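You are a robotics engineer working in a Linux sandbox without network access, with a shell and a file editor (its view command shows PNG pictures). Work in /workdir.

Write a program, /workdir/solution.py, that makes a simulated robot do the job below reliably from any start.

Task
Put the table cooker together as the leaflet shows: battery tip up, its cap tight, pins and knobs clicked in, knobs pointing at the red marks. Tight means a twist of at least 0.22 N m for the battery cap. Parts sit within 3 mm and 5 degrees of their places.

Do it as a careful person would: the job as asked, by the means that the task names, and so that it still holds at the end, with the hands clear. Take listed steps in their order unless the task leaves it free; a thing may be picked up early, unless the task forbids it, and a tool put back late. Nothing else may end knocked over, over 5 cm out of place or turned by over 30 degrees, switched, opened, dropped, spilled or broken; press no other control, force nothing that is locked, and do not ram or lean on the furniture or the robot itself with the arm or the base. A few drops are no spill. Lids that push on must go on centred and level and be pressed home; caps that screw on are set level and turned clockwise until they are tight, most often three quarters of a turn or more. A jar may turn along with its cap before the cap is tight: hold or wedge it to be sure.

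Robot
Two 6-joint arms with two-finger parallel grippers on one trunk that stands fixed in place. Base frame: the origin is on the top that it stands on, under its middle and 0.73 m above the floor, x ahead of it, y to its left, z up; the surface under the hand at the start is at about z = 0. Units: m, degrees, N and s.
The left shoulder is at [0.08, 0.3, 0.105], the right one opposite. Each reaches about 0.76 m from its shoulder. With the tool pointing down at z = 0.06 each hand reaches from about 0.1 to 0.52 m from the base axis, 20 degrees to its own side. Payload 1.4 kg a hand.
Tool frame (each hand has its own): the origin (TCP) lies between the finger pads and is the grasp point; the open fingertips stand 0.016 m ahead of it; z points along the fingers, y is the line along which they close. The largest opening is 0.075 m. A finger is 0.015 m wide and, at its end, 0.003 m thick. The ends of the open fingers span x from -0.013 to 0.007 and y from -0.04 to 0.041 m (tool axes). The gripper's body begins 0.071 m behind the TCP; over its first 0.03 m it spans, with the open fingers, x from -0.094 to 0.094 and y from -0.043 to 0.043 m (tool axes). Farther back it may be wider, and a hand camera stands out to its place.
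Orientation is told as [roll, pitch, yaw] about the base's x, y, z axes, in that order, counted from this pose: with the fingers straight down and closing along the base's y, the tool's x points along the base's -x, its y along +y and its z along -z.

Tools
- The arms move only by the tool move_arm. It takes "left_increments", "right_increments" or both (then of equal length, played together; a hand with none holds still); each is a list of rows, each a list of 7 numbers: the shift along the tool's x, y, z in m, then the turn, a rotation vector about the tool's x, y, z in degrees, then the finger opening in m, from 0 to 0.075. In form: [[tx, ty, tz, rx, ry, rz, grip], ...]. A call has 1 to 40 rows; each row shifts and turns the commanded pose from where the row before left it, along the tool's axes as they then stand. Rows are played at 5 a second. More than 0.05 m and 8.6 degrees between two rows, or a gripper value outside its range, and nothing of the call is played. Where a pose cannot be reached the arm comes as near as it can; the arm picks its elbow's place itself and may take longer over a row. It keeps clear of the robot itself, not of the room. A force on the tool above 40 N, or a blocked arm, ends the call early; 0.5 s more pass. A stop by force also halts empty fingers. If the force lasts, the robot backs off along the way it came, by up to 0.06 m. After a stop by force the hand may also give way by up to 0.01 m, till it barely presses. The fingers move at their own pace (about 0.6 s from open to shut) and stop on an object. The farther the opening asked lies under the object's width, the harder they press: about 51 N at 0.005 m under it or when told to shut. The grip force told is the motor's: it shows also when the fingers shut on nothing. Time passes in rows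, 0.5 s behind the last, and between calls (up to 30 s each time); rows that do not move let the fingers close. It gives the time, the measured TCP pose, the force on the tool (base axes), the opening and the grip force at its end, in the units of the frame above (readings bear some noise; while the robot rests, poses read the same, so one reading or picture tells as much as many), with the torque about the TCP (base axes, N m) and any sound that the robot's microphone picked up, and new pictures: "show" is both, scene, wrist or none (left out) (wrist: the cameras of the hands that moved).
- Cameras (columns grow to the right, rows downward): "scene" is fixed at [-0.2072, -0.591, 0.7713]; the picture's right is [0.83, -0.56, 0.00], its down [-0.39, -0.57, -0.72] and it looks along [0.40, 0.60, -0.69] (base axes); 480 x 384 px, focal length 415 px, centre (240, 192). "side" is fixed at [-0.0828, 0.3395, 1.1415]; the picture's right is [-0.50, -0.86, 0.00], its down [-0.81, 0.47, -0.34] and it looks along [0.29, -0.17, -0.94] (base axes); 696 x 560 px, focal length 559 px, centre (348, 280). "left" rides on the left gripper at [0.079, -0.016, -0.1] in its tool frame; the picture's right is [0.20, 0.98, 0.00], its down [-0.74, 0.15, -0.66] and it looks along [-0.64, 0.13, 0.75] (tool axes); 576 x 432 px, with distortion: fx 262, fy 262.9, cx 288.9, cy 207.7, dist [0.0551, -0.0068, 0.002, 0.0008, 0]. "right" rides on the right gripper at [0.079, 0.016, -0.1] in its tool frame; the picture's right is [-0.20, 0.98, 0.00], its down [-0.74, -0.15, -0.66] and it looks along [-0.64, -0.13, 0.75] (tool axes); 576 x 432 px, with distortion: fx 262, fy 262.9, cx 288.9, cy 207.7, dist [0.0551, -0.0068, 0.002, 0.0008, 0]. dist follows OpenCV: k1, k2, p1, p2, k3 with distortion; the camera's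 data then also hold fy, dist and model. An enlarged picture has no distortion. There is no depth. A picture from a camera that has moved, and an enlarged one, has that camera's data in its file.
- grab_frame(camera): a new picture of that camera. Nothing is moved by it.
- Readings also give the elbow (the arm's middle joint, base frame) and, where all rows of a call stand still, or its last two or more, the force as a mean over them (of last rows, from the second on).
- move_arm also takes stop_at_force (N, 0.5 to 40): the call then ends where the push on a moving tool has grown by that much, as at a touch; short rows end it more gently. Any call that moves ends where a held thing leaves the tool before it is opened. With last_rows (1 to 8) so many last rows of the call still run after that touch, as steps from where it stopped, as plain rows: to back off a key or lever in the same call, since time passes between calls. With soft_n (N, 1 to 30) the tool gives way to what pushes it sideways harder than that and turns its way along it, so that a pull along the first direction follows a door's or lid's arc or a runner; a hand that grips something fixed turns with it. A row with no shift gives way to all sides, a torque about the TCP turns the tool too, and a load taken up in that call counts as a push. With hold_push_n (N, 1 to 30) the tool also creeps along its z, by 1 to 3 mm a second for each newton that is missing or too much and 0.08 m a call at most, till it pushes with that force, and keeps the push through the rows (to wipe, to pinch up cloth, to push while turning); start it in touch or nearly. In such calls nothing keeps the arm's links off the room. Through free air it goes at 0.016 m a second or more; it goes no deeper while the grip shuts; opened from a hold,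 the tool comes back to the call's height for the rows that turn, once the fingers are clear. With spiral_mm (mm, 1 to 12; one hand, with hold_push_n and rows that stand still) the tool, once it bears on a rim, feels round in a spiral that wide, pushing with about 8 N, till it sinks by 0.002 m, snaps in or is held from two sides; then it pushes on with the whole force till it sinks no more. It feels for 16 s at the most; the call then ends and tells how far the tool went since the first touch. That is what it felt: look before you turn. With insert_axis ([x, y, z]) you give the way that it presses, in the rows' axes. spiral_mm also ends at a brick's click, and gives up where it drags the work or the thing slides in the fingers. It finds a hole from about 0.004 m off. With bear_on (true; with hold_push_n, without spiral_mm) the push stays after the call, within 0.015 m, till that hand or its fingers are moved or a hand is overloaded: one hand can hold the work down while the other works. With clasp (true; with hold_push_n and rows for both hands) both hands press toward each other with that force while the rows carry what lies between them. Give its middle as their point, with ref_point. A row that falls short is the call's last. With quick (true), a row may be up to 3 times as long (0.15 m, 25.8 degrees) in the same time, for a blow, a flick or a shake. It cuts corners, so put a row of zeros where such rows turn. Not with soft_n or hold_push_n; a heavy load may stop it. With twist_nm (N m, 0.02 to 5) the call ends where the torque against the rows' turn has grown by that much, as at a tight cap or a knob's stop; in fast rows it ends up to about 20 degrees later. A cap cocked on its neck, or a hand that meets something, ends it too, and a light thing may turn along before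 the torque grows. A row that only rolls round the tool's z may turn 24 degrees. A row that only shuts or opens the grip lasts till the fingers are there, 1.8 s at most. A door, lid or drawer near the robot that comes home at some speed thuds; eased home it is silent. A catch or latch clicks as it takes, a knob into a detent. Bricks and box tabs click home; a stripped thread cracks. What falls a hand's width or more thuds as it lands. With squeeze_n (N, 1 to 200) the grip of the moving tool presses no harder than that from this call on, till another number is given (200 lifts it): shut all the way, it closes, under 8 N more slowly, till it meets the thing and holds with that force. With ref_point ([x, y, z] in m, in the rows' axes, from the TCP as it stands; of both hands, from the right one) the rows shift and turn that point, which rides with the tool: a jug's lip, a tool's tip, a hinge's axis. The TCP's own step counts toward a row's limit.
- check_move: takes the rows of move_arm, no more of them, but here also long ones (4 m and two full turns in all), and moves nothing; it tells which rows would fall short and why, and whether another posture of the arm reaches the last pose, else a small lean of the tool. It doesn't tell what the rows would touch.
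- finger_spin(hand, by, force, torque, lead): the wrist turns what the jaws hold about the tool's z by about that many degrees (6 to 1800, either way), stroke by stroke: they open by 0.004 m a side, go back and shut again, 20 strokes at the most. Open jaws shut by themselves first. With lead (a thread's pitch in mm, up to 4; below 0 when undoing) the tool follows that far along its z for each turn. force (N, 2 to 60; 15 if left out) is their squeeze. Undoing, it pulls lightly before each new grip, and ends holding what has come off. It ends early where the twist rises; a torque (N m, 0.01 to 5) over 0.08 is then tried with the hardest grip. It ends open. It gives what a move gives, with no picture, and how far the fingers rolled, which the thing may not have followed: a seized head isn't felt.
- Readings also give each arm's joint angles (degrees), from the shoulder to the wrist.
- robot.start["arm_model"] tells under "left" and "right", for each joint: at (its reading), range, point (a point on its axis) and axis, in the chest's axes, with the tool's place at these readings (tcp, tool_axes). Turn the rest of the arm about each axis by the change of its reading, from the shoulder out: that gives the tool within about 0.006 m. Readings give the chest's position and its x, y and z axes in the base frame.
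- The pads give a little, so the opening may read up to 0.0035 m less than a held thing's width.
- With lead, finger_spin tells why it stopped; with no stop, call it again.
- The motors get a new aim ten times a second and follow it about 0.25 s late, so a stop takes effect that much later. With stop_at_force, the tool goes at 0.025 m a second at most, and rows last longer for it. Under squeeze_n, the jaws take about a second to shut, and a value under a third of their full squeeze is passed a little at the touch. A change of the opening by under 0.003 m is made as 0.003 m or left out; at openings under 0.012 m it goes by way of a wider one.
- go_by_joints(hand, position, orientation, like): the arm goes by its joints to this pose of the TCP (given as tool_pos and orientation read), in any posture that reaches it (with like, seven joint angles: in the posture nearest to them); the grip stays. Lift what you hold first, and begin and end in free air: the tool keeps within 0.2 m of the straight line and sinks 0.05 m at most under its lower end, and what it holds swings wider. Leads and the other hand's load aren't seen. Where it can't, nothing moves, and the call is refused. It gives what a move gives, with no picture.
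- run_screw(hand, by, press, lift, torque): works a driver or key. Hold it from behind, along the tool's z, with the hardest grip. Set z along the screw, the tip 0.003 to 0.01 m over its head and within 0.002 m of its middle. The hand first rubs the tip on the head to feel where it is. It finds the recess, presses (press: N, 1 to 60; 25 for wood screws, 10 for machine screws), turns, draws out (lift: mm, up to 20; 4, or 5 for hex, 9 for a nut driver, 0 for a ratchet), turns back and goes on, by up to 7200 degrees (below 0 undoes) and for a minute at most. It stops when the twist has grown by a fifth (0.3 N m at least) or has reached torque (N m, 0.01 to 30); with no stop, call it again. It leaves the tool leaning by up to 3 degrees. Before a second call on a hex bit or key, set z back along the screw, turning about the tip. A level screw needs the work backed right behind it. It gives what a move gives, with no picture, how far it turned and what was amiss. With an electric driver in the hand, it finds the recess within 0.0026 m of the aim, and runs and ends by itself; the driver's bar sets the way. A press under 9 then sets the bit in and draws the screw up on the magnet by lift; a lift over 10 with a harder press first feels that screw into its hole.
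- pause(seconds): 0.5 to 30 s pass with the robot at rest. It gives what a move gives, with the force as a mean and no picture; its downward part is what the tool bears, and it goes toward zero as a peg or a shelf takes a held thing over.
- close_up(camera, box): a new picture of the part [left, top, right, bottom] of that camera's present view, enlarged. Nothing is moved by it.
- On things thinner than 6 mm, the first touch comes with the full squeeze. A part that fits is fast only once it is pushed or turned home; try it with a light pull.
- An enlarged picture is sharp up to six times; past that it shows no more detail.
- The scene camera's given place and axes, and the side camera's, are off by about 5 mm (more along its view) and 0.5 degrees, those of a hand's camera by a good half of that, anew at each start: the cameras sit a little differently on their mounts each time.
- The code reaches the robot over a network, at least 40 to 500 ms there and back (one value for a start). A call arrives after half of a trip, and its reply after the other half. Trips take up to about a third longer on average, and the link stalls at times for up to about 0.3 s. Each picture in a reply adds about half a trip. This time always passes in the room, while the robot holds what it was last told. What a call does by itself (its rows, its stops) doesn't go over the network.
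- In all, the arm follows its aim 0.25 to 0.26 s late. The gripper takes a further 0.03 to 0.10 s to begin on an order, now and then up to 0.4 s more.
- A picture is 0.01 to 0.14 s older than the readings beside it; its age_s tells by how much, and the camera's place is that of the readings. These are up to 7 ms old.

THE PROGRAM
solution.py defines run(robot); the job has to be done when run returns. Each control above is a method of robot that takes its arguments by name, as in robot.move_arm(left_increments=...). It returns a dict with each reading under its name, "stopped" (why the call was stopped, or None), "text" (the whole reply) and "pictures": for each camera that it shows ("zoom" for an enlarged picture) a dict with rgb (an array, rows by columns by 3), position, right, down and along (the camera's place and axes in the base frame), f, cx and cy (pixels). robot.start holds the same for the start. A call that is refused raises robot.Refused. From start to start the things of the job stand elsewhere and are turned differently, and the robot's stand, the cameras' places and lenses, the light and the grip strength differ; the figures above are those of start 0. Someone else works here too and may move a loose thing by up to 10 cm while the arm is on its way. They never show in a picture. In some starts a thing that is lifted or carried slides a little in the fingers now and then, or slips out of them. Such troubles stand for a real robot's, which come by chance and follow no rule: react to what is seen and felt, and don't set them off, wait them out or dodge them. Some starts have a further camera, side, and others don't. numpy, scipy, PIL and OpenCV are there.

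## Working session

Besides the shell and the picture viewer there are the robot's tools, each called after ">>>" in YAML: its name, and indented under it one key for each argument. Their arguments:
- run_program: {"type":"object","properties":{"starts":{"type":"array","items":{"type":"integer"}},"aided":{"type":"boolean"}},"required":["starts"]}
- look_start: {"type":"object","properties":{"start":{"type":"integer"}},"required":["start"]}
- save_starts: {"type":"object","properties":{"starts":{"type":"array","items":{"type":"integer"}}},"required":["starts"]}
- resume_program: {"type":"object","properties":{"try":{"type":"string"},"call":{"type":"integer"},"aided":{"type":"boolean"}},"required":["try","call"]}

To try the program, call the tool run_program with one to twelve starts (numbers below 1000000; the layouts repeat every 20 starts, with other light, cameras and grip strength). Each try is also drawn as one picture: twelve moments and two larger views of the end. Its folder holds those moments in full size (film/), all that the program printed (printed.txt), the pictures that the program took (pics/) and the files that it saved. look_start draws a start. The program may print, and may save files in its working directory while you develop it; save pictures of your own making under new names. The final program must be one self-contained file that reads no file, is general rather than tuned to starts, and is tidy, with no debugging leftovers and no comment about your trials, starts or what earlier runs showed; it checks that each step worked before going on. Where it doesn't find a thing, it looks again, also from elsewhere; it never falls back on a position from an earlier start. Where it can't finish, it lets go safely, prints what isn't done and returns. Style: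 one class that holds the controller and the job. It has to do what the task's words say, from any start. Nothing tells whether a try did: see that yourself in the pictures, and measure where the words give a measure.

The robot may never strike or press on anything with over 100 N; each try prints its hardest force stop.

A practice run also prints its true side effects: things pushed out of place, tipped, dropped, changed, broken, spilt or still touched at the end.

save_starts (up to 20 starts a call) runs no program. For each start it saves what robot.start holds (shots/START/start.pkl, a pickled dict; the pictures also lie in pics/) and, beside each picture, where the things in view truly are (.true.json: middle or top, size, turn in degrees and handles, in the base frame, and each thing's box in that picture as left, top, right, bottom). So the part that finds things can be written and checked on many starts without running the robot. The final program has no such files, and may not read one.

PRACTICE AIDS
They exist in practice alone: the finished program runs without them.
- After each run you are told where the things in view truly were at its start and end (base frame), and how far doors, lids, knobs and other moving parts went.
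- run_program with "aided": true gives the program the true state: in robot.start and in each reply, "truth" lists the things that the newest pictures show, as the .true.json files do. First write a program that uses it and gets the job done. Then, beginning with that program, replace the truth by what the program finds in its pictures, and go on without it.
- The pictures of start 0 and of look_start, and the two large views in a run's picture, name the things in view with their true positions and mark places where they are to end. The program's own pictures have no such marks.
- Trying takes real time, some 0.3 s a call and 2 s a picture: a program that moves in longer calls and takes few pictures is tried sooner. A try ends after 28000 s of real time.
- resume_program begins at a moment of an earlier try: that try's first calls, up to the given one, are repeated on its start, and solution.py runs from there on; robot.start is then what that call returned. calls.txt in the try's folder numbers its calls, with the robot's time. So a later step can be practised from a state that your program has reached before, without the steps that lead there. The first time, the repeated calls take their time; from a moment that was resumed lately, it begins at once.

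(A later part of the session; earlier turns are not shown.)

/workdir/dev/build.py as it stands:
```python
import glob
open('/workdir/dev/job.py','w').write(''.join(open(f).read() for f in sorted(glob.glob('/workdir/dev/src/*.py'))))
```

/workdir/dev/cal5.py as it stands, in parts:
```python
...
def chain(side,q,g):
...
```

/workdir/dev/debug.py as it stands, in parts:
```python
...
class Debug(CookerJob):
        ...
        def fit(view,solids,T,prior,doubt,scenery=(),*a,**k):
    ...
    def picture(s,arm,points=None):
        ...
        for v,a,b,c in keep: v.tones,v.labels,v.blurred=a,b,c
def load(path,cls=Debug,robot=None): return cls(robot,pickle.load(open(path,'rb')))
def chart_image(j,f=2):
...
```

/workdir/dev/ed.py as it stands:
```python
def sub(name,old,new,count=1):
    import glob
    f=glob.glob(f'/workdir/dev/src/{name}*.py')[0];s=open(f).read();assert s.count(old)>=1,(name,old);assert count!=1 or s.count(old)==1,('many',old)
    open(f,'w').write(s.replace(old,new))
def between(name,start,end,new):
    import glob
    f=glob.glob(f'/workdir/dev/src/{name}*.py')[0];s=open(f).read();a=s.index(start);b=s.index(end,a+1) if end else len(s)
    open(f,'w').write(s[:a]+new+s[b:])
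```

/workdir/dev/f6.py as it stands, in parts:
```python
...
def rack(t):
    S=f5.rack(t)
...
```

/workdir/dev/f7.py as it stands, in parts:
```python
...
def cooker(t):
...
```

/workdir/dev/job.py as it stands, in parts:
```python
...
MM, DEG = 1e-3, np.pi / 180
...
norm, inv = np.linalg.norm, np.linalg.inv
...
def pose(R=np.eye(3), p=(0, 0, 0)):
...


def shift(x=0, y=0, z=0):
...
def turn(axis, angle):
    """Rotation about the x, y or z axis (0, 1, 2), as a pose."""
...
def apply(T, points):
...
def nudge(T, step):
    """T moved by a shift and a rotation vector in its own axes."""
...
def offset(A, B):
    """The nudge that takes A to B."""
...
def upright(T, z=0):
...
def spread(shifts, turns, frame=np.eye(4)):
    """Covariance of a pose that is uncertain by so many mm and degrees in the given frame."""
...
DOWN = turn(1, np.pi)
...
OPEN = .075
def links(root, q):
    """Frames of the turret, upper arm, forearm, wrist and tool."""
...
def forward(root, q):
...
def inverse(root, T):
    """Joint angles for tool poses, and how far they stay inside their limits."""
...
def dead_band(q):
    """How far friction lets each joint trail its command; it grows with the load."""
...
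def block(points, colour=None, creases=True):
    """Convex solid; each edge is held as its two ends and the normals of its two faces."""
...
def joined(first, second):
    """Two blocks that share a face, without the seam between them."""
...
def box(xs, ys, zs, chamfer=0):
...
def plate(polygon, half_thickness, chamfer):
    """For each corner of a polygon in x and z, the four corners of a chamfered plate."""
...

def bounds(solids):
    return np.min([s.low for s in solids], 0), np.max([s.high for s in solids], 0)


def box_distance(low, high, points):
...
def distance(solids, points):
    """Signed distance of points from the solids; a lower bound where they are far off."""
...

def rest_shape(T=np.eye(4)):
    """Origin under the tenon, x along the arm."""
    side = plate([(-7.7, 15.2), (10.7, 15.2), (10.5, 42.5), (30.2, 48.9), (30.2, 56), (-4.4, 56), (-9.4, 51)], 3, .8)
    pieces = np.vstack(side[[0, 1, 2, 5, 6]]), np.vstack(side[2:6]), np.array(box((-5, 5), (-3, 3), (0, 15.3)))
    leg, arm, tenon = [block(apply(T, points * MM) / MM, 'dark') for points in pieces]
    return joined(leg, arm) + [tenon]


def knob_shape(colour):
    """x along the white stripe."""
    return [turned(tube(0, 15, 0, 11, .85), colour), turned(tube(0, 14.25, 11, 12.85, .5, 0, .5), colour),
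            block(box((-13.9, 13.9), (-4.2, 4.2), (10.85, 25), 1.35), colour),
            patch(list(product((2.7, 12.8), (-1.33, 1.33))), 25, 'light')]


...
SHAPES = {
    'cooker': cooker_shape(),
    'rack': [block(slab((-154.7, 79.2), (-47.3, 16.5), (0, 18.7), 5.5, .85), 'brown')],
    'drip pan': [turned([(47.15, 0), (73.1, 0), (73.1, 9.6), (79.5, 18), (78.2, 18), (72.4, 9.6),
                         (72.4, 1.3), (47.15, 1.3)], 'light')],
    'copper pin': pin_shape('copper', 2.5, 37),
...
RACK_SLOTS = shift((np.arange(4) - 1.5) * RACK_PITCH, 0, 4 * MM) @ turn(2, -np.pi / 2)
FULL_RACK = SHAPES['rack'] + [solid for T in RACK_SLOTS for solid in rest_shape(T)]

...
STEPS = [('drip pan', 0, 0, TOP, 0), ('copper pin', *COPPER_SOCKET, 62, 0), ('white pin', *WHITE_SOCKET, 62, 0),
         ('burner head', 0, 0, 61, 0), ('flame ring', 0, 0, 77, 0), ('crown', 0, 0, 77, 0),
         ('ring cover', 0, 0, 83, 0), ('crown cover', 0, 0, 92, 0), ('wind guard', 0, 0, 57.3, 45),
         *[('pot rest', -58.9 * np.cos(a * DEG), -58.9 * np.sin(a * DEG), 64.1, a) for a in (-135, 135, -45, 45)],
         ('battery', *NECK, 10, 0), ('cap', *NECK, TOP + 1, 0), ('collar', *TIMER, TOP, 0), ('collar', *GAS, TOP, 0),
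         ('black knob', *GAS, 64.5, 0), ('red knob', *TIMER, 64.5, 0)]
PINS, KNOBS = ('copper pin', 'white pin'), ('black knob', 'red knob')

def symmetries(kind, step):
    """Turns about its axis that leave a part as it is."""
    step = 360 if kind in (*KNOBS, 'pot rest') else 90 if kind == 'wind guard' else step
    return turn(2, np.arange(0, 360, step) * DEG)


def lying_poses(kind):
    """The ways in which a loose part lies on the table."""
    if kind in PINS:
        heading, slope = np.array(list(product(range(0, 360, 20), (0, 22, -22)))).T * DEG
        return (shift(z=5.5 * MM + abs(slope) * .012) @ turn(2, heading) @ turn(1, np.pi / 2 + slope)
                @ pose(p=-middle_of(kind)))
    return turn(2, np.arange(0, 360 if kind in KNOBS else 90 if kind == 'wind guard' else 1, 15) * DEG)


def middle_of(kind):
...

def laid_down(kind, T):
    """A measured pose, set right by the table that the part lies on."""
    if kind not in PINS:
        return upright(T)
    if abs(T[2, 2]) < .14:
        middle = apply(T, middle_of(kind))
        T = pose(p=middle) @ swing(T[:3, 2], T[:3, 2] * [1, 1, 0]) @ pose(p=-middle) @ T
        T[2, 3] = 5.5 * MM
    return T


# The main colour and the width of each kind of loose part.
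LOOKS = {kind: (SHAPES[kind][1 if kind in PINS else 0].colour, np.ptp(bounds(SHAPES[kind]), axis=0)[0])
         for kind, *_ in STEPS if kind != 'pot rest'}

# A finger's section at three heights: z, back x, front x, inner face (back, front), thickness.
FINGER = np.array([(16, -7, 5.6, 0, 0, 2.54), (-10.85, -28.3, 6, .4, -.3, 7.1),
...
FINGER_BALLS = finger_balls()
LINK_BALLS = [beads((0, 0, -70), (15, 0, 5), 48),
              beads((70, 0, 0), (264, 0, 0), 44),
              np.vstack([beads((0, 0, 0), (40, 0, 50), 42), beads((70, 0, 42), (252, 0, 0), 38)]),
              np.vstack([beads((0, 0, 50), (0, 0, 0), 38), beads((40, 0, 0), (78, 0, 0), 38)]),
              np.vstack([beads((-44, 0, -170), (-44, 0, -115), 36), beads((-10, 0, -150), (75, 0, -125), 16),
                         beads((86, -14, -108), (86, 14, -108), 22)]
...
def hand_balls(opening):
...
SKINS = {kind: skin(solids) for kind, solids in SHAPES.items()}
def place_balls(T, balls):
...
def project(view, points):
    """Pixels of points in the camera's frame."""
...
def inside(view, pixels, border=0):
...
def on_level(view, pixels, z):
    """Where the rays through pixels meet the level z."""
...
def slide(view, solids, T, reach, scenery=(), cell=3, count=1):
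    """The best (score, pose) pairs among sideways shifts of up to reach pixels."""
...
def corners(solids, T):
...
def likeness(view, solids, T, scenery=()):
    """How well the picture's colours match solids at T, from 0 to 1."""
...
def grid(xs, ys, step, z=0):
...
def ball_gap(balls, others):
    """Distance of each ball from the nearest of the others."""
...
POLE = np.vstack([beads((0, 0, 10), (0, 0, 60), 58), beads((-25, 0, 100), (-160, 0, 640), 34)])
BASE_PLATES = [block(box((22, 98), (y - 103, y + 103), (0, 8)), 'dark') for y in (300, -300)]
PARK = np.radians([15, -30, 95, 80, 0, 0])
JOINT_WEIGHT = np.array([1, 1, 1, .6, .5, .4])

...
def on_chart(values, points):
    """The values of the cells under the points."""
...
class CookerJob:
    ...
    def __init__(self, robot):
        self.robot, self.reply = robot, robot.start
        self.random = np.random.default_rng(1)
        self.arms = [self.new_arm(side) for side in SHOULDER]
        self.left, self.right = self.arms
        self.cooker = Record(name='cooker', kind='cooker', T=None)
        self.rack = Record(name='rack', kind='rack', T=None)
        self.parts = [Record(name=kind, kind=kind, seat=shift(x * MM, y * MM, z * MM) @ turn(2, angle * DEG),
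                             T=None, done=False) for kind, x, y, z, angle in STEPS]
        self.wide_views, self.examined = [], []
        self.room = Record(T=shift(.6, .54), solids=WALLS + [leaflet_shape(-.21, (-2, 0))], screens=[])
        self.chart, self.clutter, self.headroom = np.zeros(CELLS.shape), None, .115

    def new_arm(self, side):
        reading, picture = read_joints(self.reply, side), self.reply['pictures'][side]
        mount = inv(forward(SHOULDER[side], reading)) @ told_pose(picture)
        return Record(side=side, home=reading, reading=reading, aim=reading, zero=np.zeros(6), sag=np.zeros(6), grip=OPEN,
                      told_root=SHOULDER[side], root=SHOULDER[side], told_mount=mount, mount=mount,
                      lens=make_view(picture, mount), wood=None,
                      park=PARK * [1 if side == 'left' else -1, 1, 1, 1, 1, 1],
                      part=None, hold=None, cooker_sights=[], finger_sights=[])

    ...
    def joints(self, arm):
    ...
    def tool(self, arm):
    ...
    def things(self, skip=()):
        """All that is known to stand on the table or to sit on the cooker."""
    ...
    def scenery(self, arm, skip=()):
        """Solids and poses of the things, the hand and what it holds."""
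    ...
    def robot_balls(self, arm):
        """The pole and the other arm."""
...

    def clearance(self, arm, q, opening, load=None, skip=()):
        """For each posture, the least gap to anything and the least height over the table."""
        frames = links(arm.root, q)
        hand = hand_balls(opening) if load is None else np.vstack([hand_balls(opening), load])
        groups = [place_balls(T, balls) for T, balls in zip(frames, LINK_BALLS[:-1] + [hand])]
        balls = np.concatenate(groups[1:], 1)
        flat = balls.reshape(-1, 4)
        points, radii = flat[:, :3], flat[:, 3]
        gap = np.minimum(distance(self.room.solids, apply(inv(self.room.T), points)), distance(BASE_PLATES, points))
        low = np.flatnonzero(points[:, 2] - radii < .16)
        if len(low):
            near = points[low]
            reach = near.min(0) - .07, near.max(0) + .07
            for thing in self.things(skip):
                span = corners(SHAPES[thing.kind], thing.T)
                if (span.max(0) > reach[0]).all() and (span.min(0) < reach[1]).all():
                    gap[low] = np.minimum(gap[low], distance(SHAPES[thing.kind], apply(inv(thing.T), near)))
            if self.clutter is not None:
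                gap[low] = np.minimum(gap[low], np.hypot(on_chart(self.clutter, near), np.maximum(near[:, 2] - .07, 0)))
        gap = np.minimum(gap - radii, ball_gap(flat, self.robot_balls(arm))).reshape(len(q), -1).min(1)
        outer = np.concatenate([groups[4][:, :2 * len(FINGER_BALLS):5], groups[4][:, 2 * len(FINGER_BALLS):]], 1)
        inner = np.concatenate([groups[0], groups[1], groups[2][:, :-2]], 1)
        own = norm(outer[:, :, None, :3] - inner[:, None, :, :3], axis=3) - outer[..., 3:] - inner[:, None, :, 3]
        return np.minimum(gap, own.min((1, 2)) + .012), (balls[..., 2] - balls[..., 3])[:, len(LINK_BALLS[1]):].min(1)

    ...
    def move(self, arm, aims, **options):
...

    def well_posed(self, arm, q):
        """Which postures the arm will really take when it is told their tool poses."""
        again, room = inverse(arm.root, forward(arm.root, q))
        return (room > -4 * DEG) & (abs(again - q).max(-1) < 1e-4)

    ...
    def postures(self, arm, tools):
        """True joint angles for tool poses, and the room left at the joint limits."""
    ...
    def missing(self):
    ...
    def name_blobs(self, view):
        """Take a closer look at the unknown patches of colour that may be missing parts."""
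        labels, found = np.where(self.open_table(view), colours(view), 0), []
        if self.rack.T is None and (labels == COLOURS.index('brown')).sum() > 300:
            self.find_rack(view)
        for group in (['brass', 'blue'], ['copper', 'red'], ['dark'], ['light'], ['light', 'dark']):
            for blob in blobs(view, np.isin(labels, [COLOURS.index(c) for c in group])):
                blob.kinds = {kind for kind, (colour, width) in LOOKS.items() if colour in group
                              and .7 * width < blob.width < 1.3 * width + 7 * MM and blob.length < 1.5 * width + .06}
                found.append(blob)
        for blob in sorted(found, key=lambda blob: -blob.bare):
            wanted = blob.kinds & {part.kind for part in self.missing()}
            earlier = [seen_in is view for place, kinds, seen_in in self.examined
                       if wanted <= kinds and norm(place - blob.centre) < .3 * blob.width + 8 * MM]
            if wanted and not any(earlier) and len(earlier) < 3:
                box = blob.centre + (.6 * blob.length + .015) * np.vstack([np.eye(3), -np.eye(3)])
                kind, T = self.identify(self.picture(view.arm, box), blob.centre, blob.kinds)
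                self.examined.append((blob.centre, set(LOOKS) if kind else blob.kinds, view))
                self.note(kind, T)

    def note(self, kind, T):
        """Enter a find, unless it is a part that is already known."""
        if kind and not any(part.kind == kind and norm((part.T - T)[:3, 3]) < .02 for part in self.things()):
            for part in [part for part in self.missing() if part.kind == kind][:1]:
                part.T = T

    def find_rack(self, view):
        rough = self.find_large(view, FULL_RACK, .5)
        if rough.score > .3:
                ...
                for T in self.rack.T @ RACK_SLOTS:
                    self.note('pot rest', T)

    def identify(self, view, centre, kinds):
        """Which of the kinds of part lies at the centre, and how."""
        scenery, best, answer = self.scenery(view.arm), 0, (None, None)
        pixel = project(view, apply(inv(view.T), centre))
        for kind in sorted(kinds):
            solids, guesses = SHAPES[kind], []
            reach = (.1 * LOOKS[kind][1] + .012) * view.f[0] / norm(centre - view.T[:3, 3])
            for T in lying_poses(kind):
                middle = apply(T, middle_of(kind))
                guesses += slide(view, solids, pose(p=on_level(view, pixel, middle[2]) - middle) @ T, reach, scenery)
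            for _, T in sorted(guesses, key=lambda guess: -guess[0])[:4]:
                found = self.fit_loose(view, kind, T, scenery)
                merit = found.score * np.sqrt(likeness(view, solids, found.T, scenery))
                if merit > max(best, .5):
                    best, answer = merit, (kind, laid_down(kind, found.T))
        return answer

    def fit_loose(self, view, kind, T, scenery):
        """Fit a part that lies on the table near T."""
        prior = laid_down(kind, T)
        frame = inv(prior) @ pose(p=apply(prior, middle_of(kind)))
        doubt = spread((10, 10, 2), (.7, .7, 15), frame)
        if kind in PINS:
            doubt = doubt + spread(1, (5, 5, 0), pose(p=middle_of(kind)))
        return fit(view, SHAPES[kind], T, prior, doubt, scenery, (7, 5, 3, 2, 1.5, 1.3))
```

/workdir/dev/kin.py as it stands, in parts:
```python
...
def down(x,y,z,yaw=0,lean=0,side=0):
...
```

View /tmp/a.png

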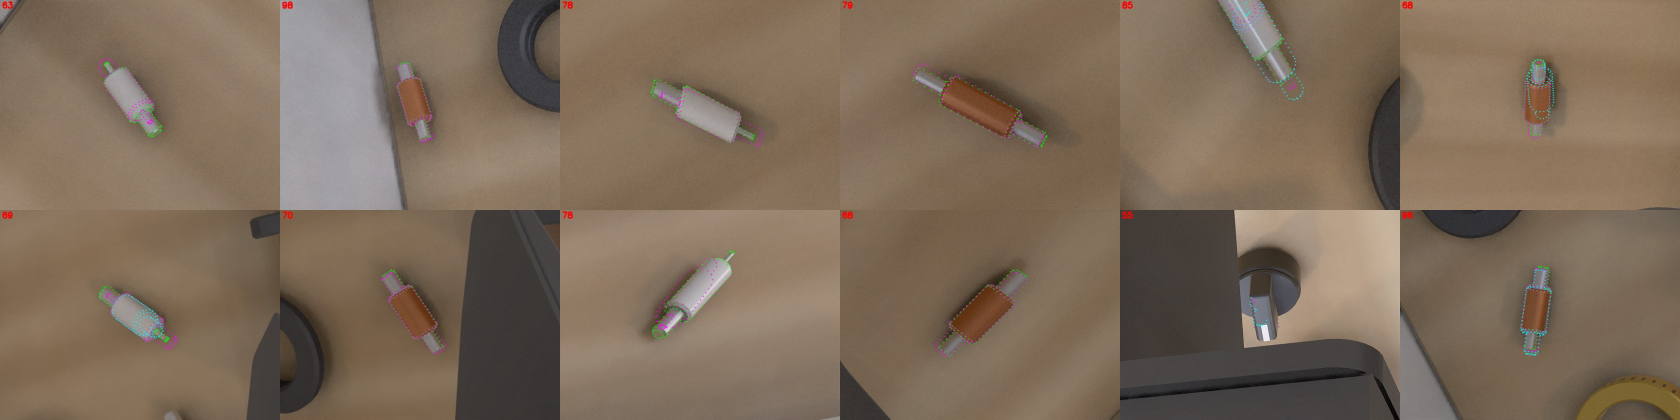

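```bash
cd /workdir/dev; cat > /tmp/e.py <<'EOF'
import sys;sys.path.insert(0,'/workdir/dev')
from ed import *
sub('2','''def bounds(solids):''','''def moved(solids, T):
    """Copies of solids at an upright pose."""
    copies = [Record(**vars(s)) for s in solids]
    for s in copies:
        if s.profile is None:
            s.planes = s.planes @ inv(T)
            s.edges = np.concatenate([apply(T, s.edges[:, :2]), s.edges[:, 2:] @ T[:3, :3].T], 1)
            ends = apply(T, list(product(*zip(s.low, s.high))))
            s.low, s.high = ends.min(0), ends.max(0)
        else:
            step = apply(T, s.at) - s.at
            s.at, s.low, s.high = s.at + step, s.low + step, s.high + step
    return copies


def bounds(solids):''')
between('3','def rest_shape(','def knob_shape','''def rest_shape():
    """Origin under the tenon, x along the arm."""
    side = plate([(-7.7, 15.2), (10.7, 15.2), (10.5, 42.5), (30.2, 48.9), (30.2, 56), (-4.4, 56), (-9.4, 51)], 3, .8)
    leg, arm = [block(np.vstack(side[i]), 'dark') for i in ([0, 1, 2, 5, 6], [2, 3, 4, 5])]
    return joined(leg, arm) + [block(box((-5, 5), (-3, 3), (0, 15.3)), 'dark')]


''')
sub('3',"for solid in rest_shape(T)]","for solid in moved(SHAPES['pot rest'], T)]")
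sub('3',"for a in (-135, 135, -45, 45)]","for a in (45, 135, -135, -45)]")
between('3','def symmetries(','def lying_poses','''def symmetries(kind, T):
    """The poses that leave a part as it is at T."""
    step = 360 if kind in (*KNOBS, 'pot rest') else 90 if kind == 'wind guard' else 10
    return T @ turn(2, np.arange(0, 360, 180 if kind in PINS and T[2, 2] < .7 else step) * DEG)


''')
between('3','def laid_down(','# The main colour','''def laid_down(kind, T):
    """A measured pose, set right by the table that the part lies on."""
    if kind not in PINS:
        return upright(T)
    middle, heading, slope = apply(T, middle_of(kind)), np.arctan2(T[1, 2], T[0, 2]), -np.arcsin(T[2, 2])
    if abs(slope) < 8 * DEG:
        middle[2], slope = 5.5 * MM, 0
    return pose(p=middle) @ turn(2, heading) @ turn(1, np.pi / 2 + slope) @ pose(p=-middle_of(kind))


''')
sub('3','''# A finger's section''','''# For each kind: how far above its seat it starts to engage (mm), and the push that sets it home (N).
FITS = {'drip pan': (15, 0), 'copper pin': (9, 30), 'white pin': (9, 30), 'burner head': (26, 0),
        'flame ring': (4, 0), 'crown': (10, 0), 'ring cover': (16, 0), 'crown cover': (7, 0), 'wind guard': (17, 0),
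        'pot rest': (15.5, 0), 'battery': (55, 0), 'cap': (9, 0), 'collar': (5, 0),
        'black knob': (13.5, 30), 'red knob': (13.5, 30)}

# For each round kind: the height of the finger tips on it, and its width there (mm).
ROUND_GRIPS = {'burner head': (5, 56), 'flame ring': (2, 57.2), 'crown': (13.5, 26), 'ring cover': (6.8, 59),
               'crown cover': (5, 29), 'battery': (51, 33), 'cap': (4, 45), 'collar': (1.3, 44),
               'black knob': (2.5, 30), 'red knob': (2.5, 30)}


def pinch(frame, tilt, width, cost=0., lead=1., gap=9):
    """A grasp that closes along a frame's y with the finger tips at its origin, tilted camera side down."""
    corner = lead * 3.5 * np.clip(tilt / 30, -1, 1)
    rise = bool(lead) * (6.3 - abs(corner)) * np.sin(abs(tilt) * DEG)
    T = frame @ shift(z=rise * MM) @ DOWN @ turn(1, -tilt * DEG) @ shift((.7 - corner) * MM, 0, -16 * MM)
    return Record(T=T, width=width * MM, opening=min((width + 2 * gap) * MM, OPEN), cost=cost)


def grasps_of(kind):
    """The ways to hold a part, as tool poses in its frame."""
    tilts, flips = (0, 10, -10, 20, -20, 30, 40), turn(2, np.array([0, np.pi]))
    if kind in ROUND_GRIPS:
        tips, width = ROUND_GRIPS[kind]
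        return [pinch(R @ shift(z=tips * MM), tilt, width, (tilt / 25) ** 2) for tilt in tilts
                for R in turn(2, np.arange(0, 360 if kind in KNOBS else 1, 15) * DEG)]
    if kind == 'drip pan':
        flare = shift(0, 73.7 * MM, 10.8 * MM) @ turn(0, -36 * DEG)
        return [pinch(flare @ R, tilt, 1.1, (tilt / 20) ** 2, gap=7) for tilt in (0, 12, -12) for R in flips]
    if kind == 'wind guard':
        return [pinch(turn(2, a * DEG) @ shift(0, 68.4 * MM, 13.5 * MM) @ R, tilt, 4.3, (tilt / 25) ** 2, gap=5)
                for tilt in tilts for a in (25, 45, 65) for R in flips]
    if kind == 'pot rest':
        return [pinch(shift(2 * MM, 0, 32 * MM) @ R, tilt, 6, (tilt / 40) ** 2, gap=7)
                for tilt in range(-40, 51, 10) for R in flips]
    across = [pinch(shift(np.sign(tilt) * (4.3 - 6.3 * abs(np.cos(tilt * DEG))) * MM, 0,
                          (19 - 4.5 * np.cos(tilt * DEG)) * MM), tilt, 11, lead=0, gap=5)
              for size in (*range(35, 66, 5), 75, 90, 105, 120, 135) for tilt in (size, -size)]
    return across


GRASPS = {kind: grasps_of(kind) for kind in FITS}

# A finger's section''')
between('6',"    def clearance(","    def load(",'''    def gaps(self, arm, q, opening, load=None, skip=()):
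        """For postures and each ball of links, fingers, hand and load: its gap to anything, and its height."""
        frames = links(arm.root, q)
        hand = hand_balls(opening) if load is None else np.vstack([hand_balls(opening), load])
        groups = [place_balls(T, balls) for T, balls in zip(frames, LINK_BALLS[:-1] + [hand])]
        balls = np.concatenate(groups[:0:-1], 1)
        flat = balls.reshape(-1, 4)
        gap = np.minimum(self.room_at(flat[:, :3], skip) - flat[:, 3], ball_gap(flat, self.robot_balls(arm)))
        gap, fingers = gap.reshape(len(q), -1), 2 * len(FINGER_BALLS)
        outer = np.concatenate([groups[4][:, :fingers:9], groups[4][:, fingers:]], 1)
        inner = np.concatenate([groups[0], groups[1], groups[2][:, :-2]], 1)
        own = norm(outer[:, :, None, :3] - inner[:, None, :, :3], axis=3) - outer[..., 3:] - inner[:, None, :, 3]
        gap[:, -1] = np.minimum(gap[:, -1], own.min((1, 2)) + .012)
        return gap, (balls[..., 2] - balls[..., 3])[:, :-len(LINK_BALLS[1])]

    def clearance(self, arm, q, opening, load=None, skip=()):
        """For each posture, the least gap to anything and the least height over the table."""
        return [values.min(1) for values in self.gaps(arm, q, opening, load, skip)]

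    def room_at(self, points, skip=()):
        """How far points are from the room and from all that stands on the table."""
        gap = np.minimum(distance(self.room.solids, apply(inv(self.room.T), points)), distance(BASE_PLATES, points))
        for thing in self.things(skip):
            span = corners(SHAPES[thing.kind], thing.T)
            away = box_distance(span.min(0), span.max(0), points)
            near = away < np.minimum(gap, .08)
            if near.any():
                away[near] = distance(SHAPES[thing.kind], apply(inv(thing.T), points[near]))
            gap = np.minimum(gap, away)
        if self.clutter is not None:
            gap = np.minimum(gap, np.hypot(on_chart(self.clutter, points), np.maximum(points[:, 2] - .07, 0)))
        return gap

''')
sub('6',"part=None, hold=None,","part=None, hold=None, width=0,")
sub('6','''    def well_posed(''','''    def ease(self, arm, target, shake=(2.6, 1.3), speed=.02, rows=10):
        """Go straight to a tool pose, with a slight shake that frees the joints of their friction."""
        start = forward(arm.root, arm.aim + arm.zero - arm.sag)
        way = offset(start, target)
        count = int(max(norm(way[:3]) / (.2 * speed), norm(way[3:]) / (2 * DEG))) + 1
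        q = inverse(arm.root, nudge(start, way * np.minimum(np.arange(1, count + rows + 1) / count, 1)[:, None]))[0]
        size = np.r_[np.full(count, shake[0]), np.linspace(*shake, rows)] * (-1) ** np.arange(len(q))
        wobble = size[:, None] * dead_band(q[-1]) * [1, 1, -1, 1, 1, 1]
        widest = norm(offset(forward(arm.root, q + wobble), forward(arm.root, q - wobble))[:, 3:], axis=1)
        wobble *= np.minimum(6.2 * DEG / (widest + 1e-9), 1)[:, None]
        self.move(arm, np.vstack([q + wobble, q[-1]]) - arm.zero + arm.sag)

    def settle(self, arm, target, tolerance):
        """Bring the tool, or the part in it, to rest within a tolerance, learning how the joints sag."""
        goal, point = inverse(arm.root, target)[0], arm.hold if arm.part else np.eye(4)
        for _ in range(5):
            self.ease(arm, target, speed=.04)
            error = offset(self.tool(arm) @ point, target @ point)
            arm.sag = np.clip(arm.sag + .7 * (goal - self.joints(arm)), -2 * DEG, 2 * DEG)
            arm.aim = arm.aim
            if max(norm(error[:3]), .04 * norm(error[3:])) < tolerance:
                break
        return error

    def set_grip(self, arm, opening):
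        arm.grip = opening
        self.move(arm, [arm.aim])

    def well_posed(''')
sub('6',"            arm.aim = arm.aim\n","")
between('8',"    def note(","    def find_rack",'''    def note(self, kind, T, merit):
        """Enter a find; of two finds in one place the better one stands."""
        for part in self.things([self.cooker, self.rack]):
            pairs = (kind, T, part.kind, part.T), (part.kind, part.T, kind, T)
            if any(distance(SHAPES[a], apply(inv(A) @ B, middle_of(b)[None]))[0] < -MM for a, A, b, B in pairs) or (
                    part.kind == kind and norm((part.T - T)[:3, 3]) < .02):
                if part.done or part.merit > merit:
                    return
                part.T = None
        for part in [part for part in self.missing() if part.kind == kind][:1]:
            part.T, part.merit = T, merit

''')
sub('8',"self.note('pot rest', T)","self.note('pot rest', T, 1)")
sub('8',"""                kind, T = self.identify(self.picture(view.arm, box), blob.centre, blob.kinds)
                self.examined.append((blob.centre, set(LOOKS) if kind else blob.kinds, view))
                self.note(kind, T)
""","""                found = self.identify(self.picture(view.arm, box), blob.centre, blob.kinds)
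                self.examined.append((blob.centre, set(LOOKS) if found else blob.kinds, view))
                if found:
                    self.note(found.kind, laid_down(found.kind, found.T), found.merit)
""")
between('8',"    def identify(",None,'''    def identify(self, view, centre, kinds):
        """Which of the kinds of part lies at the centre, and how."""
        pixel, finds = project(view, apply(inv(view.T), centre)), []
        for kind in sorted(kinds):
            middles = apply(poses := lying_poses(kind), middle_of(kind)[None])[:, 0]
            guesses = [pose(p=on_level(view, pixel, middle[2]) - middle) @ T for T, middle in zip(poses, middles)]
            finds.append(self.match(view, kind, guesses, .1 * LOOKS[kind][1] + .012, self.scenery(view.arm)))
        best = max(finds, key=lambda found: found.merit)
        whole = inside(view, project(view, apply(inv(view.T) @ best.T, SKINS[best.kind][:, :3]))).mean()
        return best if best.merit > (.6 if best.kind in PINS else .52) and whole > .75 else None

    def match(self, view, kind, guesses, reach, scenery, doubt=None):
        """The best fit of a part within reach of the guessed poses; by default it rests at their height."""
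        solids, middle, eye = SHAPES[kind], middle_of(kind), view.T[:3, 3]
        pixels = reach * view.f[0] / norm(apply(guesses[0], middle) - eye)
        starts = [(score, T, guess) for guess in guesses
                  for score, T in slide(view, solids, guess, pixels, scenery, count=1 + (len(guesses) < 3))]
        best = Record(kind=kind, T=guesses[0], merit=0)
        for _, T, guess in sorted(starts, key=lambda start: -start[0])[:4]:
            old, ray = apply(guess, middle), apply(T, middle) - eye
            if doubt is None:
                T = pose(p=eye + ray * (old - eye)[2] / ray[2] - old) @ guess
                slack = spread((10, 10, 2.5), (.7, .7, 15), inv(T) @ pose(p=apply(T, middle)))
                slack += spread(0, (3, 3, 0), pose(p=middle)) * (kind in PINS)
                found = fit(view, solids, T, T, slack, scenery, (7, 5, 3, 2, 1.5, 1.3))
            else:
                found = fit(view, solids, pose(p=eye + ray - old) @ guess, guess, doubt, scenery, (7, 5, 3, 2, 1.5, 1.3))
            found.kind, found.merit = kind, found.score * np.sqrt(likeness(view, solids, found.T, scenery))
            best = max(best, found, key=lambda f: f.merit)
        return best

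''')
sub('6',"T=None, done=False)","T=None, merit=0, done=False)")
EOF
python /tmp/e.py; cat > src/9a_plan.py <<'EOF'
    # ------------------------------------------------------------ planning

    def site(self, part, T, role):
        """A place where a part is picked up ('source'), put down ('stage') or put in ('seat')."""
        low = apply(T, SKINS[part.kind][:, :3])[:, 2].min()
        rise = FITS[part.kind][0] * MM + .025 if role == 'seat' or low > 2 * MM else .04
        poses, grasps = symmetries(part.kind, T), GRASPS[part.kind]
        if role == 'stage' and len(poses) > 4:
            poses = poses[::3]
        tools = poses @ np.array([grasp.T for grasp in grasps])[:, None]
        costs = np.full((2, *tools.shape[:2]), np.inf)
        for arm, cost in zip(self.arms, costs):
            room = np.minimum(self.postures(arm, tools)[1], self.postures(arm, shift(z=rise) @ tools)[1])
            sight = (tools @ arm.mount)[..., :3, 3] - apply(T, middle_of(part.kind))
            steepness = np.arcsin(sight[..., 2] / norm(sight, axis=-1))
            cost[:] = (np.maximum(1.6 - room / (10 * DEG), 0) ** 2 + 4 * (1 + tools[..., 2, 2]) ** 2
                       + np.maximum(2 - steepness / (22 * DEG), 0) ** 2 * (2 if role == 'seat' else .5)
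                       + np.array([grasp.cost for grasp in grasps])[:, None] / 2)
            cost[(room < 2.5 * DEG) | (tools[..., 2, 2] > -.4)] = np.inf
        return Record(part=part, T=T, role=role, rise=rise, poses=poses, tools=tools, costs=costs,
                      checked=np.zeros(costs.shape, bool))

    def check_site(self, site, a, g):
        """Add the cost of near misses to the best unchecked ways for one arm and grasp; tells if any was due."""
        costs, checked = site.costs[a, g], site.checked[a, g]
        if checked[costs.argmin()]:
            return False
        due = [k for k in np.argsort(costs) if not checked[k] and costs[k] < np.inf][:6]
        tools = shift(z=np.array([0, .3, .65, 1]) * site.rise) @ site.tools[g, due][:, None]
        costs[due] += self.crowding(self.arms[a], tools, GRASPS[site.part.kind][g].opening, site.part)
        checked[due] = True
        return True

    def crowding(self, arm, tools, opening, part):
        """For rows of tool poses, a cost for how near hand and arm come to anything but the part."""
        other, fingers = self.other(arm), 2 * len(FINGER_BALLS)
        reading, other.reading = other.reading, other.park - other.zero
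        gap, height = self.gaps(arm, inverse(arm.root, tools.reshape(-1, 4, 4))[0], opening, skip=[part])
        other.reading = reading
        tips, rest, low, high = [values.reshape(len(tools), -1).min(1) for values in (
            gap[:, :fingers], gap[:, fingers:], height[:, :fingers], height[:, fingers:])]
        rest = np.minimum(rest, high)
        cost = np.maximum(1 - tips / .008, 0) ** 2 * 2 + np.maximum(1 - rest / .025, 0) ** 2 * 3
        return np.where((tips > 0) & (rest > 2 * MM) & (low > -.5 * MM), cost, np.inf)

    def stages(self, part):
        """Free places to put a part down on its way."""
        if part.kind == 'pot rest':
            free = [T for T in (*(self.rack.T @ RACK_SLOTS), *(self.cooker.T @ other.seat for other in self.parts
                                                                if other.kind == part.kind and other is not part))
                    if all(norm((T - thing.T)[:3, 3]) > .015 for thing in self.things())]
            return [self.site(part, T, 'seat') for T in free]
        spots, radius = grid((.1, .56), (-.34, .66), .03, 5 * MM).reshape(-1, 3), max(LOOKS[part.kind][1] / 2, .02)
        room = np.minimum(self.room_at(spots, [part]), ball_gap(np.c_[spots, 0 * spots[:, 0]], POLE)) - radius
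        spots = spots[room > .018][np.argsort(-np.minimum(room[room > .018], .05), kind='stable')]
        poses = [T for T in lying_poses(part.kind) if part.kind not in PINS or abs(T[2, 2]) < .1]
        poses = poses[::5] if part.kind in KNOBS else poses[::2]
        spots = spots[self.random.permutation(len(spots))[:600 // len(poses)]]
        return [self.site(part, shift(*spot[:2]) @ T, 'stage') for spot in spots for T in poses]

    def cheapest(self, chains, limit=np.inf):
        """The cheapest chain of sites with, for each of its legs, the arm and the grasp; checked as far as needed."""
        def legs(chain):
            return [first.costs.min(2) + second.costs.min(2) for first, second in zip(chain, chain[1:])]

        totals = np.array([sum(leg.min() for leg in legs(chain)) for chain in chains] + [limit])
        for _ in range(2500):
            k = len(chains) - totals[::-1].argmin()
            if k == len(chains):
                return None
            ways = [np.unravel_index(leg.argmin(), leg.shape) for leg in legs(chains[k])]
            total = sum(leg.min() for leg in legs(chains[k]))
            if total <= totals[k] and not any(self.check_site(site, *way) for j, way in enumerate(ways)
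                                              for site in chains[k][j:j + 2]):
                (a, g), (source, target) = ways[0], chains[k][:2]
                ends = [site.costs[a, g].argmin() for site in (source, target)]
                return Record(cost=total, arm=self.arms[a], grasp=GRASPS[source.part.kind][g], source=source,
                              target=target, take=source.poses[ends[0]], put=target.poses[ends[1]],
                              final=len(chains[k]) == 2)
            totals[k] = total
        return None

    def plan(self, part):
        """The next move of a part, or of its twin: to its seat, or to a place from which that is easier."""
        twins = [twin for twin in self.parts if twin.kind == part.kind and not twin.done and twin.T is not None]
        chains = [(self.site(twin, twin.T, 'source'), self.site(twin, self.cooker.T @ part.seat, 'seat'))
                  for twin in twins]
        direct = self.cheapest(chains)
        if direct and direct.cost < DETOUR + 1:
            return direct
        source, seat = chains[0] if part.kind != 'pot rest' else chains[-1]
        return self.cheapest([(source, stage, seat) for stage in self.stages(source.part)],
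                             direct.cost - DETOUR if direct else np.inf) or direct

EOF
python - <<'EOF'
from ed import *
sub('6',"JOINT_WEIGHT =","DETOUR = 2.5\nJOINT_WEIGHT =")
EOF
python build.py; cat > pl.py <<'EOF'
import sys,os,glob;sys.path.insert(0,'/workdir/dev');os.chdir('/tmp')
from debug import *
def show(m):
    G=m.grasp.T;q=lambda T:(inverse(m.arm.root,T@G)[0]/DEG).round().astype(int)[[0,3,4,5]]
    return f"{m.arm.side[0]}{'' if m.final else '>stage'} c{m.cost:.1f} t{np.arccos(-G[2,2])/DEG*np.sign(-G[2,0]):.0f}"
for d in sorted(glob.glob(f'/workdir/runs/{sys.argv[1]}*')):
    j=load(d+'/ck_survey.pkl');out=[]
    for p,(k,x,y,z,a) in zip(j.parts,STEPS): p.seat=shift(x*MM,y*MM,z*MM)@turn(2,a*DEG);p.T=laid_down(k,p.T) if k in PINS else p.T
    for p in j.parts:
        o=p.kind+':';t=time.time()
        for _ in range(3):
            m=j.plan(p)
            if m is None: o+=' NONE';break
            w=m.source.part;w.T,p.T=p.T,w.T;p.T=m.target.T;o+=' '+show(m)
            if m.final: break
        p.T=j.cooker.T@p.seat;p.done=True;out.append(o+(f' ({time.time()-t:.0f}s)' if time.time()-t>2 else ''))
    print(d[-2:],' | '.join(out))
EOF
python pl.py 013
```

```text
20 drip pan: r c1.0 t36 | copper pin: NONE | white pin: l>stage c6.8 t120 l c4.0 t-45 (4s) | burner head: l c0.4 t10 | flame ring: l c0.1 t0 | crown: r>stage c2.9 t-20 l c1.5 t10 | ring cover: l c0.7 t10 | crown cover: r>stage c1.4 t-10 l c1.3 t10 | wind guard: NONE | pot rest: l c1.0 t0 | pot rest: l c0.1 t10 | pot rest: l c0.3 t10 | pot rest: l c0.4 t10 | battery: r c0.9 t20 | cap: r c0.7 t-10 | collar: r c1.5 t10 | collar: r c1.5 t0 | black knob: r c0.3 t10 | red knob: r c1.2 t10
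21 drip pan: r c1.0 t36 | copper pin: l>stage c4.4 t-90 l c4.4 t-45 (6s) | white pin: l>stage c4.3 t-105 l c4.2 t-45 (5s) | burner head: l c0.4 t10 | flame ring: l c3.0 t-20 | crown: r>stage c1.5 t0 l c1.5 t10 | ring cover: l c0.4 t10 | crown cover: r>stage c1.3 t0 l c1.3 t10 | wind guard: NONE | pot rest: l c1.6 t0 | pot rest: l c0.1 t10 | pot rest: l c0.3 t10 | pot rest: l c2.0 t0 | battery: r c2.2 t30 | cap: r c1.2 t20 | collar: r c2.1 t-20 | collar: r c1.8 t-10 | black knob: r c3.4 t10 | red knob: r c1.3 t20
22 drip pan: r c1.2 t-38 | copper pin: NONE | white pin: l c4.6 t-45 | burner head: l c0.4 t0 | flame ring: l c0.7 t-20 | crown: l c2.7 t-20 | ring cover: l c1.0 t20 | crown cover: r>stage c3.5 t30 l c1.3 t10 | wind guard: NONE | pot rest: l c2.4 t0 | pot rest: l c0.1 t10 | pot rest: l c0.1 t10 | pot rest: l c1.6 t0 | battery: l c2.8 t30 | cap: l c0.3 t0 | collar: l c1.5 t0 | collar: l c1.5 t0 | black knob: l c1.0 t-10 | red knob: l c0.2 t0
24 drip pan: l c1.2 t36 | copper pin: l>stage c4.1 t-75 l c4.0 t-45 (5s) | white pin: NONE | burner head: l c0.4 t10 | flame ring: l c0.8 t-20 | crown: l c1.5 t10 | ring cover: l c2.4 t-20 | crown cover: l c2.8 t20 | wind guard: NONE | pot rest: NONE | pot rest: l c0.4 t20 | pot rest: l c0.4 t20 | pot rest: l>stage c4.6 t20 l c1.8 t0 | battery: r>stage c1.1 t0 l c0.9 t20 | cap: l c0.5 t-10 | collar: l c1.5 t0 | collar: r>stage c2.6 t-20 l c1.5 t0 | black knob: NONE | red knob: l c0.5 t0
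26 drip pan: r c1.9 t-38 | copper pin: NONE (3s) | white pin: l>stage c6.7 t105 l c4.6 t-45 | burner head: l c1.3 t20 | flame ring: l c0.2 t10 | crown: r>stage c2.1 t-10 l c1.6 t10 | ring cover: NONE | crown cover: r>stage c5.6 t30 l c1.4 t10 | wind guard: NONE | pot rest: NONE | pot rest: l c0.6 t20 | pot rest: l c0.7 t10 | pot rest: l>stage c4.4 t0 l c3.4 t-10 | battery: r>stage c1.1 t10 l c0.9 t20 | cap: l c0.5 t-10 | collar: l c1.6 t-10 | collar: l c1.8 t-10 | black knob: l c1.0 t-10 | red knob: l c1.6 t20
29 drip pan: r c1.0 t36 | copper pin: NONE | white pin: NONE (4s) | burner head: l c0.4 t10 | flame ring: l c0.5 t-10 | crown: l c1.7 t-10 | ring cover: l c3.3 t20 | crown cover: r>stage c1.5 t-10 l c1.3 t10 | wind guard: NONE (3s) | pot rest: l c0.8 t-10 | pot rest: l c0.1 t10 | pot rest: l c0.2 t-10 | pot rest: l c0.5 t10 | battery: r c0.9 t20 | cap: r c0.8 t-10 | collar: r c1.5 t10 | collar: r c1.6 t-10 | black knob: r c0.3 t10 | red knob: r c0.5 t10
```

```bash
cd /workdir/dev; cat > pl2.py <<'EOF'
import sys,os,glob;sys.path.insert(0,'/workdir/dev');os.chdir('/tmp')
from debug import *
def why(j,site,top=4):
    p=site.part;c0=site.costs.copy();R=[]
    for a,g in np.argwhere(site.costs.min(2)<np.inf):
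        while j.check_site(site,a,g): pass
        k=site.costs[a,g].argmin() if site.costs[a,g].min()<np.inf else c0[a,g].argmin();G=GRASPS[p.kind][g];arm=j.arms[a];o=j.other(arm);o.reading=o.park-o.zero
        q=inverse(arm.root,shift(z=np.array([0,.3,.65,1])*site.rise)@site.tools[g,k])[0];gap,h=j.gaps(arm,q,G.opening,skip=[p]);F=2*len(FINGER_BALLS)
        R.append((min(site.costs[a,g,k],90+c0[a,g,k]),f"{arm.side[0]} t{np.arccos(-G.T[2,2])/DEG*np.sign(-G.T[2,0]):.0f} c{site.costs[a,g,k]:.1f}({c0[a,g,k]:.1f}) tip{gap[:,:F].min()*1e3:.1f} body{gap[:,F:].min()*1e3:.0f}#{gap[:,F:].min(0).argmin()} h{h[:,:F].min()*1e3:.1f}/{h[:,F:].min()*1e3:.0f}"))
    print('  ',p.kind,site.role,(site.T[:2,3]*1e3).round(),' | '.join(r for _,r in sorted(R)[:top]))
if __name__=='__main__':
  for arg in sys.argv[2:]:
    s,i=map(int,arg.split(':'));j=load(glob.glob(f'/workdir/runs/{sys.argv[1]}*start{s}')[0]+'/ck_survey.pkl');print(s)
    for n,(p,(k,x,y,z,a)) in enumerate(zip(j.parts,STEPS)):
        p.seat=shift(x*MM,y*MM,z*MM)@turn(2,a*DEG);p.T=laid_down(k,p.T) if k in PINS else p.T
        if n<i: p.T=j.cooker.T@p.seat;p.done=True
    p=j.parts[i];why(j,j.site(p,p.T,'source'));why(j,j.site(p,j.cooker.T@p.seat,'seat'),6 if p.kind in PINS else 3)
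EOF
python pl2.py 013 21:8 21:1 21:2 22:1 24:2 26:1 29:1 24:9 26:6 24:17; python -c "
from job import *
print([len(b) for b in LINK_BALLS],len(FINGER_BALLS));print((LINK_BALLS[-1]*1e3).round().astype(int).tolist())"
```

```text
21
[3, 7, 11, 6, 29] 101
[[-44, 0, -170, 36], [-44, 0, -143, 36], [-44, 0, -115, 36], [-10, 0, -150, 16], [2, 0, -146, 16], [14, 0, -143, 16], [26, 0, -139, 16], [39, 0, -136, 16], [51, 0, -132, 16], [63, 0, -129, 16], [75, 0, -125, 16], [86, -14, -108, 22], [86, 0, -108, 22], [86, 14, -108, 22], [-80, -27, -82, 23], [-62, -27, -82, 23], [-44, -27, -82, 23], [-26, -27, -82, 23], [-8, -27, -82, 23], [-80, 0, -82, 23], [-62, 0, -82, 23], [-44, 0, -82, 23], [-26, 0, -82, 23], [-8, 0, -82, 23], [-80, 27, -82, 23], [-62, 27, -82, 23], [-44, 27, -82, 23], [-26, 27, -82, 23], [-8, 27, -82, 23]]Traceback (most recent call last):
  File "/workdir/dev/pl2.py", line 17, in <module>
    p=j.parts[i];why(j,j.site(p,p.T,'source'));why(j,j.site(p,j.cooker.T@p.seat,'seat'),6 if p.kind in PINS else 3)
                 ~~~^^^^^^^^^^^^^^^^^^^^^^^^^^
  File "/workdir/dev/pl2.py", line 6, in why
    while j.check_site(site,a,g): pass
          ~~~~~~~~~~~~^^^^^^^^^^
  File "/workdir/dev/job.py", line 1533, in check_site
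    costs[due] += self.crowding(self.arms[a], tools, GRASPS[site.part.kind][g].opening, site.part)
                  ~~~~~~~~~~~~~^^^^^^^^^^^^^^^^^^^^^^^^^^^^^^^^^^^^^^^^^^^^^^^^^^^^^^^^^^^^^^^^^^^
  File "/workdir/dev/job.py", line 1541, in crowding
    gap, height = self.gaps(arm, inverse(arm.root, tools.reshape(-1, 4, 4))[0], opening, skip=[part])
                  ~~~~~~~~~^^^^^^^^^^^^^^^^^^^^^^^^^^^^^^^^^^^^^^^^^^^^^^^^^^^^^^^^^^^^^^^^^^^^^^^^^^
  File "/workdir/dev/job.py", line 1023, in gaps
    gap, fingers = gap.reshape(len(q), -1), 2 * len(FINGER_BALLS)
                   ~~~~~~~~~~~^^^^^^^^^^^^
ValueError: cannot reshape array of size 0 into shape (0,newaxis)
```

```bash
cd /workdir/dev; python - <<'EOF'
from ed import *
sub('9a',"if checked[costs.argmin()]:","if checked[costs.argmin()] or costs.min() == np.inf:")
EOF
python build.py; python pl2.py 013 21:8 21:1 21:2 22:1 24:2 26:1 29:1 24:9 26:6 24:17
```

```text
21
   wind guard source [383. -37.] r t0 c0.0(0.0) tip62.2 body41#52 h13.3/88 | r t0 c0.0(0.0) tip70.1 body40#52 h13.3/88 | r t0 c0.0(0.0) tip44.2 body39#52 h13.3/89 | r t0 c0.0(0.0) tip73.7 body38#52 h13.3/88
   wind guard seat [259. 254.] l t10 cinf(0.1) tip-1.4 body24#52 h70.8/147 | l t10 cinf(0.1) tip-1.4 body32#34 h70.8/147 | l t10 cinf(0.1) tip-1.4 body40#52 h70.8/147
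21
   copper pin source [ 19. 454.] l t-90 c0.0(0.0) tip33.3 body43#52 h1.0/76 | l t90 c0.0(0.0) tip33.3 body43#52 h1.0/76 | l t-105 c0.0(0.0) tip33.6 body42#52 h1.1/54 | l t105 c0.0(0.0) tip33.6 body41#52 h1.3/76
   copper pin seat [234. 280.] l t-35 c0.5(0.5) tip6.7 body26#52 h73.5/89 | l t-40 c0.7(0.5) tip6.3 body20#52 h73.3/79 | l t-45 c1.8(0.7) tip2.2 body25#14 h73.1/68 | l t35 c3.0(2.9) tip6.7 body40#52 h74.1/107 | l t40 c4.3(4.2) tip6.5 body38#52 h73.9/95 | l t45 c5.7(5.6) tip6.2 body35#11 h73.8/82
21
   white pin source [  3. 537.] l t-105 c0.0(0.0) tip96.5 body48#52 h1.1/54 | l t-120 c0.1(0.1) tip88.8 body50#52 h1.1/27 | l t120 c0.5(0.5) tip82.2 body43#34 h1.5/46 | l t-90 c0.7(0.7) tip95.3 body37#34 h1.0/76
   white pin seat [232. 228.] l t-35 c0.3(0.2) tip6.7 body36#24 h73.5/89 | l t-40 c0.6(0.3) tip5.2 body27#24 h73.3/79 | l t-45 c1.6(0.4) tip2.0 body21#52 h73.1/68 | r t-35 c1.8(1.8) tip6.7 body24#19 h73.5/89 | r t35 c2.4(2.4) tip6.7 body27#34 h74.1/107 | r t-40 c2.6(1.9) tip6.3 body13#19 h73.3/79
22
   copper pin source [146. 684.] l t90 cinf(0.0) tip44.8 body-29#34 h1.0/76 | l t-105 cinf(0.0) tip48.1 body-17#34 h1.1/54 | l t105 cinf(0.0) tip47.1 body-25#34 h1.3/76 | l t-90 cinf(0.1) tip49.0 body-22#34 h1.0/76
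   copper pin seat [302. 384.] l t-35 c0.2(0.1) tip6.7 body38#52 h73.5/89 | l t-40 c0.5(0.2) tip5.2 body32#19 h73.3/79 | l t-45 c1.4(0.3) tip2.2 body25#19 h73.1/68 | l t35 c2.8(2.7) tip6.7 body50#52 h74.1/107 | l t40 c4.0(3.9) tip6.5 body35#52 h73.9/95 | l t45 c5.5(5.4) tip6.2 body32#52 h73.8/82
24
   white pin source [482. 630.] l t-65 cinf(0.3) tip31.8 body-2#13 h1.5/58 | l t-60 cinf(0.5) tip27.7 body-14#12 h1.5/46 | l t-55 cinf(0.7) tip22.4 body-24#12 h1.6/35 | l t-50 cinf(1.1) tip17.5 body-21#12 h1.6/23
   white pin seat [338. 335.] l t-35 c0.2(0.1) tip6.7 body32#15 h73.5/89 | l t-40 c0.3(0.2) tip6.3 body23#14 h73.3/79 | l t-45 c2.3(0.3) tip1.9 body12#14 h73.1/68 | l t35 c2.8(2.8) tip6.7 body53#52 h74.1/107 | l t40 c4.0(4.0) tip6.5 body45#28 h73.9/95 | l t45 c5.5(5.4) tip6.2 body35#11 h73.8/82
26
   copper pin source [336. 642.] l t-75 c0.2(0.0) tip55.7 body18#11 h1.3/76 | l t-65 cinf(0.2) tip55.0 body-2#11 h1.5/58 | l t-60 cinf(0.4) tip49.3 body-12#11 h1.5/46 | l t-55 cinf(0.7) tip43.7 body-12#11 h1.6/35
   copper pin seat [295. 387.] l t-35 c0.2(0.1) tip6.7 body39#14 h73.5/89 | l t-40 c0.5(0.2) tip5.2 body32#19 h73.3/79 | l t-45 c1.4(0.3) tip2.2 body25#19 h73.1/68 | l t35 c2.7(2.7) tip6.7 body50#11 h74.1/107 | l t40 c3.9(3.9) tip6.5 body53#52 h73.9/95 | l t45 c5.4(5.3) tip6.2 body55#52 h73.8/82
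29
   copper pin source [445. 496.] l t75 cinf(0.0) tip-21.1 body-90#34 h1.1/54 | l t-90 cinf(0.0) tip13.5 body-31#13 h1.0/76 | l t-75 cinf(0.0) tip18.7 body-50#13 h1.3/76 | l t90 cinf(0.0) tip-10.3 body-53#34 h1.0/76
   copper pin seat [281. 205.] l t-35 c0.2(0.1) tip6.7 body41#52 h73.5/89 | l t-40 c0.3(0.2) tip6.3 body23#24 h73.3/79 | r t-40 c1.2(1.0) tip5.9 body22#34 h73.3/79 | r t-35 c1.3(0.9) tip6.7 body17#34 h73.5/89 | l t-45 c1.3(0.3) tip2.4 body27#14 h73.1/68 | r t35 c2.6(2.5) tip6.7 body36#34 h74.1/107
24
   pot rest source [360. 551.] l t10 c0.0(0.0) tip17.3 body41#52 h36.0/112 | l t20 c0.2(0.2) tip17.2 body24#11 h36.2/103 | l t0 c0.7(0.7) tip17.1 body34#52 h35.8/111 | l t30 cinf(0.6) tip16.3 body2#13 h36.3/81
   pot rest seat [322. 320.] l t10 c0.2(0.2) tip13.8 body37#52 h96.1/172 | l t20 c0.5(0.5) tip14.8 body41#52 h96.3/163 | l t0 c1.2(1.2) tip13.2 body32#52 h95.9/171
26
   ring cover source [562. 685.] 
   ring cover seat [319. 359.] l t10 c0.3(0.3) tip9.5 body37#52 h89.8/166 | l t20 c0.6(0.6) tip9.5 body43#52 h90.0/157 | l t-20 c0.6(0.6) tip9.5 body37#52 h89.7/134
24
   black knob source [288. 535.] l t0 cinf(0.0) tip-11.1 body16#14 h2.3/78 | l t0 cinf(0.0) tip-11.1 body18#13 h2.3/77 | l t0 cinf(0.0) tip-11.1 body19#12 h2.3/78 | l t0 cinf(0.0) tip-11.1 body19#14 h2.3/77
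   black knob seat [297. 226.] l t10 c0.3(0.1) tip5.6 body41#52 h67.0/143 | l t10 c0.3(0.1) tip5.6 body42#52 h67.0/143 | l t10 c0.3(0.1) tip5.6 body42#52 h67.0/143
```

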